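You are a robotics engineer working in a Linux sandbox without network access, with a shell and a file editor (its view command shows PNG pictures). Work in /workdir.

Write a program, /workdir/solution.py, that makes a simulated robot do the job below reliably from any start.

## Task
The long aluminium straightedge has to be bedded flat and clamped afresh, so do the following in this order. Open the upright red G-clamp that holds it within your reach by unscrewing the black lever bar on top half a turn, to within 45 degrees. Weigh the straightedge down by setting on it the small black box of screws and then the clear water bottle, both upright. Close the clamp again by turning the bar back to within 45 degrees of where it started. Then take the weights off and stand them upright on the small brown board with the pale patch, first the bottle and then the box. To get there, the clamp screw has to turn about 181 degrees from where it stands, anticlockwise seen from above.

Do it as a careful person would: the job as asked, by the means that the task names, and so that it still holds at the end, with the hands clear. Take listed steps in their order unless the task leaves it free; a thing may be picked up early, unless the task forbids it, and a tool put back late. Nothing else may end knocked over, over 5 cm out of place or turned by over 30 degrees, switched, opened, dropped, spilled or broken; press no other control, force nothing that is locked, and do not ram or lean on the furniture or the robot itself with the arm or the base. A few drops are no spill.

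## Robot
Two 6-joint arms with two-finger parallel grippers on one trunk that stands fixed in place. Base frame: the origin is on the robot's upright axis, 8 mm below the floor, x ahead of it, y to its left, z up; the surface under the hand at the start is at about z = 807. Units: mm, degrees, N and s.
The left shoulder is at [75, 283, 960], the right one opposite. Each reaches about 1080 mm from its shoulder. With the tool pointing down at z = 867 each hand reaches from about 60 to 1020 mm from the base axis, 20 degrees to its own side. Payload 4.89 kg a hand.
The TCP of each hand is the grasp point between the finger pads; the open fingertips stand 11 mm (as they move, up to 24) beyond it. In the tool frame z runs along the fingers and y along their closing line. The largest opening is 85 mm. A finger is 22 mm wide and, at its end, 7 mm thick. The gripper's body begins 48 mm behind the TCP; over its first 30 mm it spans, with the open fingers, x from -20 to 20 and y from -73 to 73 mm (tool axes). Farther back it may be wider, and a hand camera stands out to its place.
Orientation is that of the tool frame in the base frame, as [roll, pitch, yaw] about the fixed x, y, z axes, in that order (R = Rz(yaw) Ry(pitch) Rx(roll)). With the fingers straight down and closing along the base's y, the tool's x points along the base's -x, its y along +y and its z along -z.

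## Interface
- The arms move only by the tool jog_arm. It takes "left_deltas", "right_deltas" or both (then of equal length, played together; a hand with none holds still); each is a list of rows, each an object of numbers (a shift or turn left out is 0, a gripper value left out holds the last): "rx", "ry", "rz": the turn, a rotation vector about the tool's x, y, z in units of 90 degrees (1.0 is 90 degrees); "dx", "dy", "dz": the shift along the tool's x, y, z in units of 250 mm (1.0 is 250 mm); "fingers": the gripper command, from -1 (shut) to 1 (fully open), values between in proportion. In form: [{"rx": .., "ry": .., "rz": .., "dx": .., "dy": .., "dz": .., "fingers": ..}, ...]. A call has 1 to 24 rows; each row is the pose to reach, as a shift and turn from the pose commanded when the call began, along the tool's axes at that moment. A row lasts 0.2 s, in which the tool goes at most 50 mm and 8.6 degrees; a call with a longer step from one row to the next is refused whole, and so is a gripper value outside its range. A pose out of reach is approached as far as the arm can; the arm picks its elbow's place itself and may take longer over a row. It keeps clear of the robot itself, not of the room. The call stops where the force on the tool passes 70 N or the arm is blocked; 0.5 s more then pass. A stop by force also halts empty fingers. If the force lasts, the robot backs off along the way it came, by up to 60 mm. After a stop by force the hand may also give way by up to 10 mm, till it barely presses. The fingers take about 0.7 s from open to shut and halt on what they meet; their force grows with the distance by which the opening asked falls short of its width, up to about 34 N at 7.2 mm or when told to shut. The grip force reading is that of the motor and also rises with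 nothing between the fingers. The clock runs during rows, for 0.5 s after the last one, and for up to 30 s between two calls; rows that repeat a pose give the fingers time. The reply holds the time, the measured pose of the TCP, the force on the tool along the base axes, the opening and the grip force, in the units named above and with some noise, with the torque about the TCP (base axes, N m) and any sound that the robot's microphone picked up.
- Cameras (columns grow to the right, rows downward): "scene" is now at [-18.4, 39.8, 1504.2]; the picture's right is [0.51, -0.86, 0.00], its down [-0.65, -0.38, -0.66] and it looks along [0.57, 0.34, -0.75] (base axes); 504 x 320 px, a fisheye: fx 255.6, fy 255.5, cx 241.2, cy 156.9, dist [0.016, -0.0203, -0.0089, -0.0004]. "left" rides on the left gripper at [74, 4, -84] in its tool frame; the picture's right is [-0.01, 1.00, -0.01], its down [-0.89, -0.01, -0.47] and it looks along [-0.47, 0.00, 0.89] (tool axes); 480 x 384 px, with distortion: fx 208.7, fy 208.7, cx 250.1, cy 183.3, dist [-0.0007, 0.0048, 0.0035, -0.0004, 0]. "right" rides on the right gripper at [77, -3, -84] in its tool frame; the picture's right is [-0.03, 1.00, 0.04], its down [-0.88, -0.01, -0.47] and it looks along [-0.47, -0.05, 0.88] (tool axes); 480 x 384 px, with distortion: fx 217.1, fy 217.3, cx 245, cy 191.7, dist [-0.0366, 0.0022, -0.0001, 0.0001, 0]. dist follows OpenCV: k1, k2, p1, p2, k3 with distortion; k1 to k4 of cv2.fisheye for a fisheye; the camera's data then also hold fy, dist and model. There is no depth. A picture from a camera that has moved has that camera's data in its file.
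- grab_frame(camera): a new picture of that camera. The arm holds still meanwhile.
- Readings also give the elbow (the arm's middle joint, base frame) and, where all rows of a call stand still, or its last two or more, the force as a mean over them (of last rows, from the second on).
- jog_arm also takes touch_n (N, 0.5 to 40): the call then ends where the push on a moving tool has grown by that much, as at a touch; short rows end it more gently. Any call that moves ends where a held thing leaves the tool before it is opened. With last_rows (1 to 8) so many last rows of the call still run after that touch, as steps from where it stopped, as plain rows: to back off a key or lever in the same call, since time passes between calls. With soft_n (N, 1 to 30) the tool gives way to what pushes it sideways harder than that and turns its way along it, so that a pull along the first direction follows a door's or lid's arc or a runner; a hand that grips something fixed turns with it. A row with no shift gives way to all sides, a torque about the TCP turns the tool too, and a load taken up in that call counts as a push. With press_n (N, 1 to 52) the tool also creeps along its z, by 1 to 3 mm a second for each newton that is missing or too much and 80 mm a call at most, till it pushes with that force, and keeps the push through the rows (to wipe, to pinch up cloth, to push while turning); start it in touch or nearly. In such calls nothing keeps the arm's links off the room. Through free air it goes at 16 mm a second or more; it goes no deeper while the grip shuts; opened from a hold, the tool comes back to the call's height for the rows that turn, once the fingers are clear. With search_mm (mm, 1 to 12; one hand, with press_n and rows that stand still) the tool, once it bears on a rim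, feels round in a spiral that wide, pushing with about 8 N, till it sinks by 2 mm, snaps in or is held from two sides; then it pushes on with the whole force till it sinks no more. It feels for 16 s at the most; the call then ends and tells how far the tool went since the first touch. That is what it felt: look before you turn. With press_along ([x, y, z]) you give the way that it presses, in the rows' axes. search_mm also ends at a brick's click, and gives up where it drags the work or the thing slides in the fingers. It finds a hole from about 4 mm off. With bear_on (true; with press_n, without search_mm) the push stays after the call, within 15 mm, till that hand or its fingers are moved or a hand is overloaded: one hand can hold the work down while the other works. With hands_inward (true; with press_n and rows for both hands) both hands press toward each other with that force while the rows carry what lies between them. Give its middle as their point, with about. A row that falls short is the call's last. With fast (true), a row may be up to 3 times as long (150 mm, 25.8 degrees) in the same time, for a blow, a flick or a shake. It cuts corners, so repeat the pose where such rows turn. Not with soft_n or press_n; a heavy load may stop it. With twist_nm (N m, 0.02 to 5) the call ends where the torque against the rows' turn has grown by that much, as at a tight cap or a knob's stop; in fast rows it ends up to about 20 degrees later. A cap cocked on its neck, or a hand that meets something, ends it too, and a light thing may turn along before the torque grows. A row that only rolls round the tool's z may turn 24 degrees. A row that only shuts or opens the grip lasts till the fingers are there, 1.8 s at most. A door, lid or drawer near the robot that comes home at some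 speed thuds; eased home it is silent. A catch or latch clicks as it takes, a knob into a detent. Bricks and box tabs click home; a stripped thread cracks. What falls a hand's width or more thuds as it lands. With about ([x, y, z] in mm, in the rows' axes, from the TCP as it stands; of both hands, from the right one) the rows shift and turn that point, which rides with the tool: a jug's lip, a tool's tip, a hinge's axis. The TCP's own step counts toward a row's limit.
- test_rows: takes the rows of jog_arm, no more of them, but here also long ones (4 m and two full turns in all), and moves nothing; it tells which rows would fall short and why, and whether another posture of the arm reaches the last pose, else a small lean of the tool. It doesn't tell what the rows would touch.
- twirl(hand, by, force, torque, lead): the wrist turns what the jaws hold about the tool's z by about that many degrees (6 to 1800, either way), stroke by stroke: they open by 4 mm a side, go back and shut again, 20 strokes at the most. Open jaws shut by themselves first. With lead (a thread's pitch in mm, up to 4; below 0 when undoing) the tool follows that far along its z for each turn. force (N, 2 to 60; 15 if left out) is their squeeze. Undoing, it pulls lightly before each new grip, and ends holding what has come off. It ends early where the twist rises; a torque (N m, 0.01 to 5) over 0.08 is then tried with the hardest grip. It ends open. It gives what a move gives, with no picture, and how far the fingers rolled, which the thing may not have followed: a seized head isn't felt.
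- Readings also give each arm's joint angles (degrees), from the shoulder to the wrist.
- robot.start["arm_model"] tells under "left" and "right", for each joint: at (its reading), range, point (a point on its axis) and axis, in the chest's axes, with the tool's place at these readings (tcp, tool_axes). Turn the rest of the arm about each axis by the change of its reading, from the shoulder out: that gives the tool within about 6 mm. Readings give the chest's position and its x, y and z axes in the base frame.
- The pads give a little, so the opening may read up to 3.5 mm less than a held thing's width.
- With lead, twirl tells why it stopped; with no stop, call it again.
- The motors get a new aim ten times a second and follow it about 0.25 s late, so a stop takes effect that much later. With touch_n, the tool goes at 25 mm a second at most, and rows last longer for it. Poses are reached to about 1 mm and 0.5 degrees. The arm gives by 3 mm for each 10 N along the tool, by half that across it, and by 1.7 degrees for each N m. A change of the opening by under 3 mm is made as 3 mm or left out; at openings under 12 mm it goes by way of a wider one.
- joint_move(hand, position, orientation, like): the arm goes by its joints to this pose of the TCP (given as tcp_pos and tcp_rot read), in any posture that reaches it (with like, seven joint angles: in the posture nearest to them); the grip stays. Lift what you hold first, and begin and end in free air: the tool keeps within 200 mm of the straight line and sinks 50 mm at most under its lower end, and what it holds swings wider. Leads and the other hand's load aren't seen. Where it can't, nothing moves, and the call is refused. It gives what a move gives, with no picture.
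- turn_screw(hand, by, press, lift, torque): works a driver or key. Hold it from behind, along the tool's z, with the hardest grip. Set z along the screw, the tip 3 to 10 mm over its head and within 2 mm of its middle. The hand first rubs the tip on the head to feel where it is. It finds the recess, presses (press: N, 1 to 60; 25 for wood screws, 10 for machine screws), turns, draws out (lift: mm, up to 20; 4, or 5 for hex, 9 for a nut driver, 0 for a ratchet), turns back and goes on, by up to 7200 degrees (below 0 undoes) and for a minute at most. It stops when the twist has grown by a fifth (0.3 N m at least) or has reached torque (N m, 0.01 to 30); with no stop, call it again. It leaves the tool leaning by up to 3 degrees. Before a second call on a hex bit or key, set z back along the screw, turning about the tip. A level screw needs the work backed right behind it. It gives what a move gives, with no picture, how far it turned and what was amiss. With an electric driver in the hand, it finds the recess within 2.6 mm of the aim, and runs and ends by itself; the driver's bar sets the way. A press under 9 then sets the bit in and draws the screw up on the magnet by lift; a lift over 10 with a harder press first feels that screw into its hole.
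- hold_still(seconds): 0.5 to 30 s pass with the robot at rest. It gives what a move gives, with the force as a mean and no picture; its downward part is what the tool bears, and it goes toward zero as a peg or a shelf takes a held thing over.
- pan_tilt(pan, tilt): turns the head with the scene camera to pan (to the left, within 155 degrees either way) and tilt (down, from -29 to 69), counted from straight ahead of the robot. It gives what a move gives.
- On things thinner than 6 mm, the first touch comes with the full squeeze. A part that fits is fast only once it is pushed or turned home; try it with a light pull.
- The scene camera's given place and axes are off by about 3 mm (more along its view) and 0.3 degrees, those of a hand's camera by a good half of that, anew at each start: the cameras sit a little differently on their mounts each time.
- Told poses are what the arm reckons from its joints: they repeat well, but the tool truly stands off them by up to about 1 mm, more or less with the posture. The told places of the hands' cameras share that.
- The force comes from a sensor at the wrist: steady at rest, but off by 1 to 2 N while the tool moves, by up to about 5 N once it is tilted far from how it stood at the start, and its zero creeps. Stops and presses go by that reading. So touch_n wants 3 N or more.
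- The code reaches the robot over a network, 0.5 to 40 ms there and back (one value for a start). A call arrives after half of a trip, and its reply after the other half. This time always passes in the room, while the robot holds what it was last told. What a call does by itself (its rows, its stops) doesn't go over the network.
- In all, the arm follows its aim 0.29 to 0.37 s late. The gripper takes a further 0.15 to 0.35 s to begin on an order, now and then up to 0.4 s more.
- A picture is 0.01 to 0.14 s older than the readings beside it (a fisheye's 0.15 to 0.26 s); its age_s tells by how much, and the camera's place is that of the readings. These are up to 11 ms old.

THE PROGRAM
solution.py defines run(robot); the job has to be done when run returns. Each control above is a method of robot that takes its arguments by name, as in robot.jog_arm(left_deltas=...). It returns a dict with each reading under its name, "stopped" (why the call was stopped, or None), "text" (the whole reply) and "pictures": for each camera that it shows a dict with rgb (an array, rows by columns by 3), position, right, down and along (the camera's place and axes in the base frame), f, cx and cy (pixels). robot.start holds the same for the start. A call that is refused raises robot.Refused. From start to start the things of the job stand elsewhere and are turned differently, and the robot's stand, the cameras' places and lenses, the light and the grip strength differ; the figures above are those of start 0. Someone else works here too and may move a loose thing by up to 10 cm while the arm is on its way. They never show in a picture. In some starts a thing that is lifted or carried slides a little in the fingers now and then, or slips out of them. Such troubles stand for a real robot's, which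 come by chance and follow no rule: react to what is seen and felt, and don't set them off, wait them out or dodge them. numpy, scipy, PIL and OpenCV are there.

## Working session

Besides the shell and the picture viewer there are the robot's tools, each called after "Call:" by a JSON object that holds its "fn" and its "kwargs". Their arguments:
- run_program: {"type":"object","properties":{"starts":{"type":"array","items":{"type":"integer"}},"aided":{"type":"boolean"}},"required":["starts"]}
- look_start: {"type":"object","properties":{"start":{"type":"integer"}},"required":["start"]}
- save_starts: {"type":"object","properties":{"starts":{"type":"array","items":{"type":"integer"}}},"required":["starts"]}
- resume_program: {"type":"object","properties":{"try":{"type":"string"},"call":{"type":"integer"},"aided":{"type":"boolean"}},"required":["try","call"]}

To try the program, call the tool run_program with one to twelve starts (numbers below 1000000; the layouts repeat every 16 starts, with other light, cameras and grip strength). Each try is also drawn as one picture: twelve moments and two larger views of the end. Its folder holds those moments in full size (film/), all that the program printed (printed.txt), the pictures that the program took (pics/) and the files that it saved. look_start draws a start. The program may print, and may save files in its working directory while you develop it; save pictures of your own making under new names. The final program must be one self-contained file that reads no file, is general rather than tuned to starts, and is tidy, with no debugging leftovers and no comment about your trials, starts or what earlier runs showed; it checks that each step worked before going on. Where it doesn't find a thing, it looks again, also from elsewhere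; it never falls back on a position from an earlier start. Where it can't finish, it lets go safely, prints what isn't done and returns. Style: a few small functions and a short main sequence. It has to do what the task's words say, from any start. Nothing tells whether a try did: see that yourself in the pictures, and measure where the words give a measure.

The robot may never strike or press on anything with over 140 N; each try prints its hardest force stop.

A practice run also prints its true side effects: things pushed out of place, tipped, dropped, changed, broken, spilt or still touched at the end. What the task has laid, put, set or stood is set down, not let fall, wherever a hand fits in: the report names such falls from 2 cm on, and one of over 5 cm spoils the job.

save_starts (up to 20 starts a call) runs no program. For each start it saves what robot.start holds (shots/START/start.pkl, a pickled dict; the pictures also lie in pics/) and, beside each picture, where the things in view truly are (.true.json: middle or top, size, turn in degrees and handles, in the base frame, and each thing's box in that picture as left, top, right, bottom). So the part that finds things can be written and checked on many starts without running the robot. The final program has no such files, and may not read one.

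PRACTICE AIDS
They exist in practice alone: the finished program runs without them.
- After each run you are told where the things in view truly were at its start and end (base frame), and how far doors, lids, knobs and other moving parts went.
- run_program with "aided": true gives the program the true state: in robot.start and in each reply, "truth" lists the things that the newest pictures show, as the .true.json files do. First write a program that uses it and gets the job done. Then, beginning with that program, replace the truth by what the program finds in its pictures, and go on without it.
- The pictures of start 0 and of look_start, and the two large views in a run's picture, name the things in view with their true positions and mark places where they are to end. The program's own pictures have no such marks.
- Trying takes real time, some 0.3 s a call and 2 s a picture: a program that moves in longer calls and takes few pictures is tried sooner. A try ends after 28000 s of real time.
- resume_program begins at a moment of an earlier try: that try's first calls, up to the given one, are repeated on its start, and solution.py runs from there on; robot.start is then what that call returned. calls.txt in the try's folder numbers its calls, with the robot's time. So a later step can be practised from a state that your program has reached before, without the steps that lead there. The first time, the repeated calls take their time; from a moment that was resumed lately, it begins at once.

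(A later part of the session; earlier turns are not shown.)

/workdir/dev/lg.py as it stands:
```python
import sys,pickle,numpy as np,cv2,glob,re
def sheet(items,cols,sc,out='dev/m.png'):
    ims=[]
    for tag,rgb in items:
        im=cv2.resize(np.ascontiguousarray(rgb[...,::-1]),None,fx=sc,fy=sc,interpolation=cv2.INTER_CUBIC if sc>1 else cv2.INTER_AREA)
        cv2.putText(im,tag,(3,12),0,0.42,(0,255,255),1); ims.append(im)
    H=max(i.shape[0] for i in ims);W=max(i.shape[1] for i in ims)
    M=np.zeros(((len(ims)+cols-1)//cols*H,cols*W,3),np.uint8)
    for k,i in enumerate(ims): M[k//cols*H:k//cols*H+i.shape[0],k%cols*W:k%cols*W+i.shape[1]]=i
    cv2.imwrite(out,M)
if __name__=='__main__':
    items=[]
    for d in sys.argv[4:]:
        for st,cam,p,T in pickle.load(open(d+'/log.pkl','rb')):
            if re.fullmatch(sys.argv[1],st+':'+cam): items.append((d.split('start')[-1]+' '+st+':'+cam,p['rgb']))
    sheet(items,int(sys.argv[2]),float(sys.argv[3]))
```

Call:
{"fn": "run_program", "kwargs": {"starts": [9,10,11,13,14,15,17,28], "aided": true}}

```text
start 9: the program ran to its end; ended at 286 s after 165 calls; force stops 0; side effects: none; picture: runs/008_start9/film.png
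truly, at the start (base frame, mm): clamp screw middle [519.0, 42.0, 960.0], turned to 3655.5 degrees (shut 0.0, open 16650.0); box of wood screws middle [756.0, -112.0, 821.0], turned -100.0 degrees; aluminium straightedge middle [791.0, 29.0, 797.0], turned -92.0 degrees; water bottle middle [899.0, -210.0, 901.0], turned -26.0 degrees; laminated test board middle [666.0, 389.0, 804.0], turned 37.0 degrees; router switch middle [458.0, -230.0, 864.0], turned to -12.0 degrees (shut -12.0, open 12.0); base clamp knob middle [532.0, -253.0, 878.0], turned to -0.0 degrees (shut 0.0, open 180.0); depth wheel middle [497.0, -289.0, 874.0], turned to -0.0 degrees (shut -160.0, open 91.0); trim router middle [484.0, -259.0, 831.0], turned 52.0 degrees; spindle lock middle [510.0, -223.0, 826.0], slid to 0.0 (shut 0.0, open 12.0); router base middle [535.0, -290.0, 834.0], slid to -0.0 (shut -14.0, open 8.0); collet nut middle [557.0, -306.0, 835.0], turned to 240.0 degrees (shut 0.0, open 240.0); near g-clamp middle [492.0, 79.0, 860.0], turned -54.0 degrees
truly, at the end (base frame, mm): clamp screw middle [521.0, 43.0, 960.0], turned to 3654.6 degrees (shut 0.0, open 16650.0); box of wood screws middle [618.0, 353.0, 839.0], turned -143.0 degrees; aluminium straightedge middle [791.0, 29.0, 797.0], turned -92.0 degrees; water bottle middle [730.0, 437.0, 919.0], turned -4.0 degrees; laminated test board middle [666.0, 389.0, 804.0], turned 37.0 degrees; lid middle [730.0, 437.0, 1023.0], turned -4.0 degrees; depth wheel middle [497.0, -289.0, 874.0], turned to -0.0 degrees (shut -160.0, open 91.0); base clamp knob middle [532.0, -253.0, 878.0], turned to -0.0 degrees (shut 0.0, open 180.0); router switch middle [458.0, -230.0, 864.0], turned to -12.0 degrees (shut -12.0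, open 12.0); collet nut middle [557.0, -306.0, 835.0], turned to 240.0 degrees (shut 0.0, open 240.0); router spindle middle [551.0, -302.0, 835.0], turned to 0.0 degrees (shut 0.0, open 360.0); router base middle [535.0, -290.0, 834.0], slid to -0.0 (shut -14.0, open 8.0); trim router middle [484.0, -259.0, 831.0], turned 52.0 degrees
truly, parts that move: clamp screw turns from 0 (shut) to 16650 (open) degrees: 3655.5 at the start, 3654.5 to 3836.6 on the way, 3654.6 at the end; router switch turns from -12 (shut) to 12 (open) degrees: -12 at the start, -12 to -12 on the way, -12 at the end; base clamp knob turns from 0 (shut) to 180 (open) degrees: -0 at the start, -0 to -0 on the way, -0 at the end; depth wheel turns from -160 (shut) to 91 (open) degrees: -0 at the start, -0 to -0 on the way, -0 at the end; spindle lock slides from 0 (shut) to 12 (open) mm: 0 at the start, 0 to 0 on the way, 0 at the end; router base slides from -14 (shut) to 8 (open) mm: -0 at the start, -0 to -0 on the way, -0 at the end; collet nut turns from 0 (shut) to 240 (open) degrees: 240 at the start, 240 to 240 on the way, 240 at the end; router spindle turns from 0 (shut) to 360 (open) degrees: 0 at the start, 0 to 0 on the way, 0 at the end

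start 10: the program ran to its end; ended at 278 s after 165 calls; force stops 0; side effects: none; picture: runs/008_start10/film.png
truly, at the start (base frame, mm): clamp screw middle [553.0, 68.0, 968.0], turned to 3655.5 degrees (shut 0.0, open 16650.0); box of wood screws middle [660.0, -73.0, 829.0], turned -24.0 degrees; aluminium straightedge middle [826.0, 77.0, 806.0], turned -88.0 degrees; water bottle middle [898.0, -145.0, 909.0], turned 76.0 degrees; laminated test board middle [705.0, 287.0, 812.0], turned 90.0 degrees; router switch middle [515.0, -208.0, 872.0], turned to -12.0 degrees (shut -12.0, open 12.0); base clamp knob middle [590.0, -225.0, 886.0], turned to -0.0 degrees (shut 0.0, open 180.0); depth wheel middle [558.0, -264.0, 882.0], turned to -0.0 degrees (shut -160.0, open 91.0); trim router middle [543.0, -235.0, 839.0], turned 57.0 degrees; spindle lock middle [566.0, -197.0, 834.0], slid to 0.0 (shut 0.0, open 12.0); near g-clamp middle [524.0, 102.0, 868.0], turned -50.0 degrees; router base middle [597.0, -261.0, 842.0], slid to -0.0 (shut -14.0, open 8.0); collet nut middle [619.0, -276.0, 843.0], turned to 240.0 degrees (shut 0.0, open 240.0)
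truly, at the end (base frame, mm): clamp screw middle [550.0, 65.0, 968.0], turned to 3654.6 degrees (shut 0.0, open 16650.0); box of wood screws middle [705.0, 227.0, 847.0], turned 45.0 degrees; aluminium straightedge middle [826.0, 76.0, 806.0], turned -88.0 degrees; water bottle middle [705.0, 367.0, 927.0], turned 96.0 degrees; laminated test board middle [705.0, 287.0, 812.0], turned 90.0 degrees; lid middle [705.0, 367.0, 1031.0], turned 96.0 degrees; depth wheel middle [558.0, -264.0, 882.0], turned to -0.0 degrees (shut -160.0, open 91.0); base clamp knob middle [590.0, -225.0, 886.0], turned to -0.0 degrees (shut 0.0, open 180.0); router switch middle [515.0, -208.0, 872.0], turned to -12.0 degrees (shut -12.0, open 12.0); router base middle [597.0, -261.0, 842.0], slid to -0.0 (shut -14.0, open 8.0); collet nut middle [619.0, -276.0, 843.0], turned to 240.0 degrees (shut 0.0, open 240.0); trim router middle [543.0, -235.0, 839.0], turned 57.0 degrees
truly, parts that move: clamp screw turns from 0 (shut) to 16650 (open) degrees: 3655.5 at the start, 3654.5 to 3836.6 on the way, 3654.6 at the end; router switch turns from -12 (shut) to 12 (open) degrees: -12 at the start, -12 to -12 on the way, -12 at the end; base clamp knob turns from 0 (shut) to 180 (open) degrees: -0 at the start, -0 to -0 on the way, -0 at the end; depth wheel turns from -160 (shut) to 91 (open) degrees: -0 at the start, -0 to -0 on the way, -0 at the end; spindle lock slides from 0 (shut) to 12 (open) mm: 0 at the start, 0 to 0 on the way, 0 at the end; router base slides from -14 (shut) to 8 (open) mm: -0 at the start, -0 to -0 on the way, -0 at the end; collet nut turns from 0 (shut) to 240 (open) degrees: 240 at the start, 240 to 240 on the way, 240 at the end; clamp pad slides from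 0 (shut) to 185 (open) mm: 40.6 at the start, 40.6 to 75 on the way, 40.6 at the end

start 11: the program ran to its end; ended at 289 s after 164 calls; force stops 0; side effects: none; picture: runs/008_start11/film.png
truly, at the start (base frame, mm): clamp screw middle [533.0, 116.0, 956.0], turned to 3655.5 degrees (shut 0.0, open 16650.0); box of wood screws middle [699.0, -88.0, 817.0], turned -51.0 degrees; aluminium straightedge middle [805.0, 135.0, 794.0], turned -86.0 degrees; water bottle middle [909.0, -168.0, 897.0], turned -3.0 degrees; laminated test board middle [602.0, 519.0, 800.0], turned 80.0 degrees; router switch middle [505.0, -162.0, 860.0], turned to -12.0 degrees (shut -12.0, open 12.0); base clamp knob middle [581.0, -176.0, 874.0], turned to -0.0 degrees (shut 0.0, open 180.0); depth wheel middle [550.0, -216.0, 870.0], turned to -0.0 degrees (shut -160.0, open 91.0); trim router middle [534.0, -188.0, 827.0], turned 59.0 degrees; near g-clamp middle [502.0, 149.0, 856.0], turned -48.0 degrees; spindle lock middle [556.0, -149.0, 822.0], slid to 0.0 (shut 0.0, open 12.0); router base middle [589.0, -212.0, 830.0], slid to -0.0 (shut -14.0, open 8.0); collet nut middle [612.0, -226.0, 831.0], turned to 240.0 degrees (shut 0.0, open 240.0); clamp pad middle [533.0, 116.0, 803.0], slid to 40.6 (shut 0.0, open 185.0)
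truly, at the end (base frame, mm): clamp screw middle [534.0, 116.0, 956.0], turned to 3655.0 degrees (shut 0.0, open 16650.0); box of wood screws middle [592.0, 460.0, 835.0], turned 80.0 degrees; aluminium straightedge middle [805.0, 135.0, 794.0], turned -85.0 degrees; water bottle middle [616.0, 597.0, 915.0], turned 12.0 degrees; laminated test board middle [602.0, 519.0, 800.0], turned 80.0 degrees; lid middle [616.0, 597.0, 1019.0], turned 12.0 degrees; depth wheel middle [550.0, -216.0, 870.0], turned to -0.0 degrees (shut -160.0, open 91.0); base clamp knob middle [581.0, -176.0, 874.0], turned to -0.0 degrees (shut 0.0, open 180.0); router switch middle [505.0, -162.0, 860.0], turned to -12.0 degrees (shut -12.0, open 12.0); near g-clamp middle [501.0, 146.0, 856.0], turned -43.0 degrees
truly, parts that move: clamp screw turns from 0 (shut) to 16650 (open) degrees: 3655.5 at the start, 3654.9 to 3836.4 on the way, 3655 at the end; router switch turns from -12 (shut) to 12 (open) degrees: -12 at the start, -12 to -12 on the way, -12 at the end; base clamp knob turns from 0 (shut) to 180 (open) degrees: -0 at the start, -0 to -0 on the way, -0 at the end; depth wheel turns from -160 (shut) to 91 (open) degrees: -0 at the start, -0 to -0 on the way, -0 at the end; spindle lock slides from 0 (shut) to 12 (open) mm: 0 at the start, 0 to 0 on the way, 0 at the end; router base slides from -14 (shut) to 8 (open) mm: -0 at the start, -0 to -0 on the way, -0 at the end; collet nut turns from 0 (shut) to 240 (open) degrees: 240 at the start, 240 to 240 on the way, 240 at the end; clamp pad slides from 0 (shut) to 185 (open) mm: 40.6 at the start, 40.6 to 75 on the way, 40.6 at the end

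start 13: the program ran to its end; ended at 284 s after 165 calls; force stops 0; side effects: none; picture: runs/008_start13/film.png
truly, at the start (base frame, mm): clamp screw middle [534.0, -23.0, 967.0], turned to 3655.5 degrees (shut 0.0, open 16650.0); box of wood screws middle [710.0, -336.0, 828.0], turned -177.0 degrees; aluminium straightedge middle [805.0, -55.0, 805.0], turned -96.0 degrees; water bottle middle [919.0, -278.0, 908.0], turned 33.0 degrees; laminated test board middle [671.0, 285.0, 811.0], turned -1.0 degrees; base clamp knob middle [527.0, -318.0, 885.0], turned to -0.0 degrees (shut 0.0, open 180.0); depth wheel middle [489.0, -352.0, 881.0], turned to -0.0 degrees (shut -160.0, open 91.0); router switch middle [455.0, -290.0, 871.0], turned to -12.0 degrees (shut -12.0, open 12.0); spindle lock middle [507.0, -287.0, 833.0], slid to 0.0 (shut 0.0, open 12.0); trim router middle [478.0, -321.0, 838.0], turned 48.0 degrees; router base middle [528.0, -355.0, 841.0], slid to -0.0 (shut -14.0, open 8.0); collet nut middle [548.0, -373.0, 842.0], turned to 240.0 degrees (shut 0.0, open 240.0); near g-clamp middle [510.0, 16.0, 867.0], turned -58.0 degrees; lid middle [919.0, -278.0, 1012.0], turned 33.0 degrees; clamp pad middle [534.0, -23.0, 814.0], slid to 40.6 (shut 0.0, open 185.0); v-groove router bit middle [618.0, -467.0, 805.0], turned -158.0 degrees
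truly, at the end (base frame, mm): clamp screw middle [536.0, -23.0, 967.0], turned to 3655.1 degrees (shut 0.0, open 16650.0); box of wood screws middle [600.0, 286.0, 846.0], turned 179.0 degrees; aluminium straightedge middle [805.0, -55.0, 805.0], turned -96.0 degrees; water bottle middle [751.0, 283.0, 926.0], turned 56.0 degrees; laminated test board middle [671.0, 285.0, 811.0], turned -1.0 degrees; depth wheel middle [489.0, -352.0, 881.0], turned to -0.0 degrees (shut -160.0, open 91.0); base clamp knob middle [527.0, -318.0, 885.0], turned to -0.0 degrees (shut 0.0, open 180.0); lid middle [751.0, 283.0, 1030.0], turned 56.0 degrees; router switch middle [455.0, -290.0, 871.0], turned to -12.0 degrees (shut -12.0, open 12.0); router base middle [528.0, -355.0, 841.0], slid to -0.0 (shut -14.0, open 8.0); router spindle middle [542.0, -368.0, 842.0], turned to 0.0 degrees (shut 0.0, open 360.0); collet nut middle [548.0, -373.0, 842.0], turned to 240.0 degrees (shut 0.0, open 240.0); trim router middle [478.0, -321.0, 838.0], turned 48.0 degrees; spindle lock middle [507.0, -287.0, 833.0], slid to 0.0 (shut 0.0, open 12.0)
truly, parts that move: clamp screw turns from 0 (shut) to 16650 (open) degrees: 3655.5 at the start, 3655 to 3836.8 on the way, 3655.1 at the end; base clamp knob turns from 0 (shut) to 180 (open) degrees: -0 at the start, -0 to -0 on the way, -0 at the end; depth wheel turns from -160 (shut) to 91 (open) degrees: -0 at the start, -0 to -0 on the way, -0 at the end; router switch turns from -12 (shut) to 12 (open) degrees: -12 at the start, -12 to -12 on the way, -12 at the end; spindle lock slides from 0 (shut) to 12 (open) mm: 0 at the start, 0 to 0 on the way, 0 at the end; router base slides from -14 (shut) to 8 (open) mm: -0 at the start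, -0 to -0 on the way, -0 at the end; collet nut turns from 0 (shut) to 240 (open) degrees: 240 at the start, 240 to 240 on the way, 240 at the end; clamp pad slides from 0 (shut) to 185 (open) mm: 40.6 at the start, 40.6 to 75 on the way, 40.6 at the end

start 14: the program ran to its end; ended at 279 s after 165 calls; force stops 0; side effects: none; picture: runs/008_start14/film.png
truly, at the start (base frame, mm): clamp screw middle [545.0, 12.0, 960.0], turned to 3655.5 degrees (shut 0.0, open 16650.0); box of wood screws middle [797.0, -180.0, 821.0], turned -105.0 degrees; aluminium straightedge middle [818.0, 19.0, 798.0], turned -88.0 degrees; water bottle middle [954.0, -160.0, 901.0], turned -50.0 degrees; laminated test board middle [648.0, 382.0, 804.0], turned -177.0 degrees; near g-clamp middle [516.0, 46.0, 860.0], turned -50.0 degrees; router switch middle [505.0, -265.0, 864.0], turned to -12.0 degrees (shut -12.0, open 12.0); base clamp knob middle [580.0, -282.0, 878.0], turned to -0.0 degrees (shut 0.0, open 180.0); depth wheel middle [548.0, -320.0, 874.0], turned to -0.0 degrees (shut -160.0, open 91.0)
truly, at the end (base frame, mm): clamp screw middle [543.0, 8.0, 960.0], turned to 3654.4 degrees (shut 0.0, open 16650.0); box of wood screws middle [589.0, 381.0, 839.0], turned 78.0 degrees; aluminium straightedge middle [818.0, 19.0, 798.0], turned -88.0 degrees; water bottle middle [728.0, 387.0, 919.0], turned -24.0 degrees; laminated test board middle [648.0, 382.0, 804.0], turned -177.0 degrees; lid middle [728.0, 387.0, 1023.0], turned -24.0 degrees; depth wheel middle [548.0, -320.0, 874.0], turned to -0.0 degrees (shut -160.0, open 91.0); base clamp knob middle [580.0, -282.0, 878.0], turned to -0.0 degrees (shut 0.0, open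 180.0); router switch middle [505.0, -265.0, 864.0], turned to -12.0 degrees (shut -12.0, open 12.0); router base middle [587.0, -318.0, 834.0], slid to -0.0 (shut -14.0, open 8.0); trim router middle [533.0, -292.0, 831.0], turned 57.0 degrees; collet nut middle [609.0, -333.0, 835.0], turned to 240.0 degrees (shut 0.0, open 240.0); spindle lock middle [556.0, -254.0, 826.0], slid to 0.0 (shut 0.0, open 12.0)
truly, parts that move: clamp screw turns from 0 (shut) to 16650 (open) degrees: 3655.5 at the start, 3654.3 to 3836.5 on the way, 3654.4 at the end; router switch turns from -12 (shut) to 12 (open) degrees: -12 at the start, -12 to -12 on the way, -12 at the end; base clamp knob turns from 0 (shut) to 180 (open) degrees: -0 at the start, -0 to -0 on the way, -0 at the end; depth wheel turns from -160 (shut) to 91 (open) degrees: -0 at the start, -0 to -0 on the way, -0 at the end; router base slides from -14 (shut) to 8 (open) mm: -0 at the start, -0 to -0 on the way, -0 at the end; collet nut turns from 0 (shut) to 240 (open) degrees: 240 at the start, 240 to 240 on the way, 240 at the end; spindle lock slides from 0 (shut) to 12 (open) mm: 0 at the start, 0 to 0 on the way, 0 at the end; clamp pad slides from 0 (shut) to 185 (open) mm: 40.6 at the start, 40.6 to 75 on the way, 40.6 at the end

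start 15: the program ran to its end; ended at 269 s after 165 calls; force stops 0; side effects: none; picture: runs/008_start15/film.png
truly, at the start (base frame, mm): clamp screw middle [551.0, 55.0, 957.0], turned to 3655.5 degrees (shut 0.0, open 16650.0); box of wood screws middle [694.0, -49.0, 817.0], turned -33.0 degrees; aluminium straightedge middle [823.0, 74.0, 794.0], turned -86.0 degrees; water bottle middle [954.0, -154.0, 898.0], turned -19.0 degrees; laminated test board middle [716.0, 300.0, 800.0], turned -6.0 degrees; near g-clamp middle [521.0, 89.0, 856.0], turned -48.0 degrees; router switch middle [523.0, -222.0, 861.0], turned to -12.0 degrees (shut -12.0, open 12.0)
truly, at the end (base frame, mm): clamp screw middle [547.0, 52.0, 957.0], turned to 3654.1 degrees (shut 0.0, open 16650.0); box of wood screws middle [656.0, 306.0, 835.0], turned -6.0 degrees; aluminium straightedge middle [824.0, 73.0, 794.0], turned -86.0 degrees; water bottle middle [795.0, 290.0, 916.0], turned 5.0 degrees; laminated test board middle [716.0, 300.0, 800.0], turned -6.0 degrees; depth wheel middle [568.0, -276.0, 871.0], turned to -0.0 degrees (shut -160.0, open 91.0); lid middle [795.0, 290.0, 1019.0], turned 5.0 degrees; base clamp knob middle [599.0, -236.0, 875.0], turned to -0.0 degrees (shut 0.0, open 180.0); router switch middle [523.0, -222.0, 861.0], turned to -12.0 degrees (shut -12.0, open 12.0); router base middle [607.0, -272.0, 831.0], slid to -0.0 (shut -14.0, open 8.0); trim router middle [552.0, -248.0, 828.0], turned 59.0 degrees; collet nut middle [630.0, -286.0, 832.0], turned to 240.0 degrees (shut 0.0, open 240.0)
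truly, parts that move: clamp screw turns from 0 (shut) to 16650 (open) degrees: 3655.5 at the start, 3654 to 3836.4 on the way, 3654.1 at the end; router switch turns from -12 (shut) to 12 (open) degrees: -12 at the start, -12 to -12 on the way, -12 at the end; depth wheel turns from -160 (shut) to 91 (open) degrees: -0 at the start, -0 to -0 on the way, -0 at the end; base clamp knob turns from 0 (shut) to 180 (open) degrees: -0 at the start, -0 to -0 on the way, -0 at the end; router base slides from -14 (shut) to 8 (open) mm: -0 at the start, -0 to -0 on the way, -0 at the end; collet nut turns from 0 (shut) to 240 (open) degrees: 240 at the start, 240 to 240 on the way, 240 at the end; clamp pad slides from 0 (shut) to 185 (open) mm: 40.6 at the start, 40.6 to 75 on the way, 40.6 at the end; spindle lock slides from 0 (shut) to 12 (open) mm: 0 at the start, 0 to 0 on the way, 0 at the end

start 17: the program crashed; ended at 8 s after 7 calls; force stops 0; side effects: none; picture: runs/008_start17/film.png
truly, at the start (base frame, mm): clamp screw middle [544.0, 100.0, 961.0], turned to 3655.5 degrees (shut 0.0, open 16650.0); box of wood screws middle [785.0, -134.0, 822.0], turned -93.0 degrees; aluminium straightedge middle [816.0, 119.0, 799.0], turned -86.0 degrees; water bottle middle [1046.0, -42.0, 902.0], turned 50.0 degrees; laminated test board middle [606.0, 382.0, 805.0], turned 86.0 degrees; router switch middle [516.0, -178.0, 865.0], turned to -12.0 degrees (shut -12.0, open 12.0); base clamp knob middle [591.0, -192.0, 879.0], turned to -0.0 degrees (shut 0.0, open 180.0); depth wheel middle [561.0, -232.0, 875.0], turned to -0.0 degrees (shut -160.0, open 91.0); near g-clamp middle [513.0, 133.0, 861.0], turned -48.0 degrees
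truly, at the end (base frame, mm): clamp screw middle [544.0, 100.0, 961.0], turned to 3655.5 degrees (shut 0.0, open 16650.0); box of wood screws middle [785.0, -134.0, 822.0], turned -93.0 degrees; aluminium straightedge middle [816.0, 119.0, 799.0], turned -86.0 degrees; water bottle middle [1046.0, -42.0, 902.0], turned 50.0 degrees; laminated test board middle [606.0, 382.0, 805.0], turned 86.0 degrees; depth wheel middle [561.0, -232.0, 875.0], turned to -0.0 degrees (shut -160.0, open 91.0); base clamp knob middle [591.0, -192.0, 879.0], turned to -0.0 degrees (shut 0.0, open 180.0); router switch middle [516.0, -178.0, 865.0], turned to -12.0 degrees (shut -12.0, open 12.0); router base middle [599.0, -228.0, 835.0], slid to -0.0 (shut -14.0, open 8.0)
truly, parts that move: clamp screw turns from 0 (shut) to 16650 (open) degrees: 3655.5 at the start, 3655.5 to 3655.5 on the way, 3655.5 at the end; router switch turns from -12 (shut) to 12 (open) degrees: -12 at the start, -12 to -12 on the way, -12 at the end; base clamp knob turns from 0 (shut) to 180 (open) degrees: -0 at the start, -0 to -0 on the way, -0 at the end; depth wheel turns from -160 (shut) to 91 (open) degrees: -0 at the start, -0 to -0 on the way, -0 at the end; router base slides from -14 (shut) to 8 (open) mm: -0 at the start, -0 to -0 on the way, -0 at the end
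Traceback (most recent call last):
  File "solution.py", line 346, in run
    job.survey('survey')
    ~~~~~~~~~~^^^^^^^^^^
  File "solution.py", line 217, in survey
    for n in ('clamp', 'box', 'bottle', 'router'): self.things[n] = true(n)
                                                                    ~~~~^^^
  File "solution.py", line 187, in true
    t = TRUE[dict(box='box of wood screws', bottle='water bottle', board='laminated test board', rule='aluminium straightedge', router='trim router')[name]]
        ~~~~^^^^^^^^^^^^^^^^^^^^^^^^^^^^^^^^^^^^^^^^^^^^^^^^^^^^^^^^^^^^^^^^^^^^^^^^^^^^^^^^^^^^^^^^^^^^^^^^^^^^^^^^^^^^^^^^^^^^^^^^^^^^^^^^^^^^^^^^^^^^^^^^
KeyError: 'trim router'

start 28: the program ran to its end; ended at 272 s after 165 calls; force stops 0; side effects: none; picture: runs/008_start28/film.png
truly, at the start (base frame, mm): clamp screw middle [568.0, 23.0, 957.0], turned to 3655.5 degrees (shut 0.0, open 16650.0); box of wood screws middle [819.0, -139.0, 818.0], turned 59.0 degrees; aluminium straightedge middle [841.0, 16.0, 795.0], turned -91.0 degrees; water bottle middle [1037.0, -158.0, 898.0], turned 7.0 degrees; laminated test board middle [956.0, 236.0, 801.0], turned 161.0 degrees; near g-clamp middle [541.0, 59.0, 857.0], turned -53.0 degrees; router switch middle [514.0, -251.0, 861.0], turned to -12.0 degrees (shut -12.0, open 12.0); depth wheel middle [554.0, -309.0, 871.0], turned to -0.0 degrees (shut -160.0, open 91.0); base clamp knob middle [589.0, -272.0, 875.0], turned to -0.0 degrees (shut 0.0, open 180.0)
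truly, at the end (base frame, mm): clamp screw middle [565.0, 20.0, 957.0], turned to 3654.1 degrees (shut 0.0, open 16650.0); box of wood screws middle [900.0, 256.0, 836.0], turned 71.0 degrees; aluminium straightedge middle [841.0, 16.0, 795.0], turned -91.0 degrees; water bottle middle [1031.0, 211.0, 916.0], turned 33.0 degrees; laminated test board middle [956.0, 236.0, 801.0], turned 161.0 degrees; depth wheel middle [554.0, -309.0, 871.0], turned to -0.0 degrees (shut -160.0, open 91.0); base clamp knob middle [589.0, -272.0, 875.0], turned to -0.0 degrees (shut 0.0, open 180.0); router switch middle [514.0, -251.0, 861.0], turned to -12.0 degrees (shut -12.0, open 12.0); router base middle [593.0, -308.0, 831.0], slid to -0.0 (shut -14.0, open 8.0); trim router middle [541.0, -279.0, 828.0], turned 54.0 degrees; collet nut middle [615.0, -324.0, 832.0], turned to 240.0 degrees (shut 0.0, open 240.0); spindle lock middle [566.0, -242.0, 823.0], slid to 0.0 (shut 0.0, open 12.0)
truly, parts that move: clamp screw turns from 0 (shut) to 16650 (open) degrees: 3655.5 at the start, 3654 to 3836.7 on the way, 3654.1 at the end; router switch turns from -12 (shut) to 12 (open) degrees: -12 at the start, -12 to -12 on the way, -12 at the end; depth wheel turns from -160 (shut) to 91 (open) degrees: -0 at the start, -0 to -0 on the way, -0 at the end; base clamp knob turns from 0 (shut) to 180 (open) degrees: -0 at the start, -0 to -0 on the way, -0 at the end; router base slides from -14 (shut) to 8 (open) mm: -0 at the start, -0 to -0 on the way, -0 at the end; collet nut turns from 0 (shut) to 240 (open) degrees: 240 at the start, 240 to 240 on the way, 240 at the end; spindle lock slides from 0 (shut) to 12 (open) mm: 0 at the start, 0 to 0 on the way, 0 at the end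; clamp pad slides from 0 (shut) to 185 (open) mm: 40.6 at the start, 40.6 to 42.6 on the way, 40.6 at the end
```

```bash
cd /workdir; cat > dev/slides.py <<'E'
import re,glob,sys
for f in sorted(glob.glob('runs/00[78]_start*/log.txt')):
    prev=None;name=None
    for l in open(f):
        if l.startswith('PLAN'): name=l.split()[1]; prev=None
        if re.match('MOVED|LOST|EXTRA|FAILED',l): print(f,l.strip())
        m=re.match(r'\s*([\d.]+) (\w) \[(.*?)\] w([\d.]+) g(\d+) F\[(.*?)\](.*?)\[(.*)',l)
        if not m or not name: continue
        z=float(m[3].split()[2]); w=float(m[4]); parts=('['+m[8]).split('|')
        o=parts[0 if name=='box' else 1]; c=eval(o[:o.index(']')+1].strip()); tilt=o.split()[-1]
        if 52<w<80:
            d=z-c[2]
            if prev is not None and abs(d-prev)>2.5 or int(tilt)>2: print(f[5:-8],name,m[1],'offset',prev,'->',d,'w',w,'g',m[5],'tilt',tilt,m[6])
            prev=d
E
python3 dev/slides.py; python3 dev/lg.py 'survey:left' 4 1 runs/007_* runs/008_*
```

```text
007_start2 box 85.2 offset 1.0 -> 6.0 w 70.9 g 31 tilt 1  0.  -0.7 -5.5
007_start2 box 270.4 offset 1.0 -> 46.0 w 71.2 g 0 tilt 0  0.3  0.4 -1.1
runs/007_start2/log.txt LOST box
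007_start2 box 307.6 offset 1.0 -> 6.0 w 70.9 g 31 tilt 0  0.6  0.5 -6.3
007_start3 box 69.9 offset 1.0 -> 8.0 w 69.6 g 37 tilt 0 -0.4 -0.1 -5.7
007_start3 bottle 200.4 offset 17.0 -> 22.0 w 54.0 g 39 tilt 7  2.7 -1.4 -6.1
007_start3 bottle 205.9 offset 22.0 -> 22.0 w 54.0 g 39 tilt 8  3.1 -1.7 -6. 
007_start3 bottle 211.4 offset 22.0 -> 22.0 w 54.0 g 38 tilt 8  3.1 -1.5 -6.2
007_start3 bottle 216.8 offset 22.0 -> 22.0 w 54.0 g 38 tilt 8  2.9 -1.5 -5.5
007_start3 bottle 222.3 offset 22.0 -> 26.0 w 54.0 g 39 tilt 8  3.2 -1.4 -6. 
007_start3 bottle 225.6 offset 26.0 -> 26.0 w 54.0 g 39 tilt 8  3.  -1.2 -5. 
007_start5 box 63.4 offset 1.0 -> 32.0 w 65.3 g 39 tilt 0 -0.4 -0.1 -4.1
runs/007_start5/log.txt LOST box
007_start7 box 73.4 offset 2.0 -> 10.0 w 70.7 g 30 tilt 0 -0.3 -0.1 -5.4
007_start7 bottle 105.9 offset 17.0 -> 26.0 w 56.4 g 28 tilt 1  2.6 -3.7 -3.5
```

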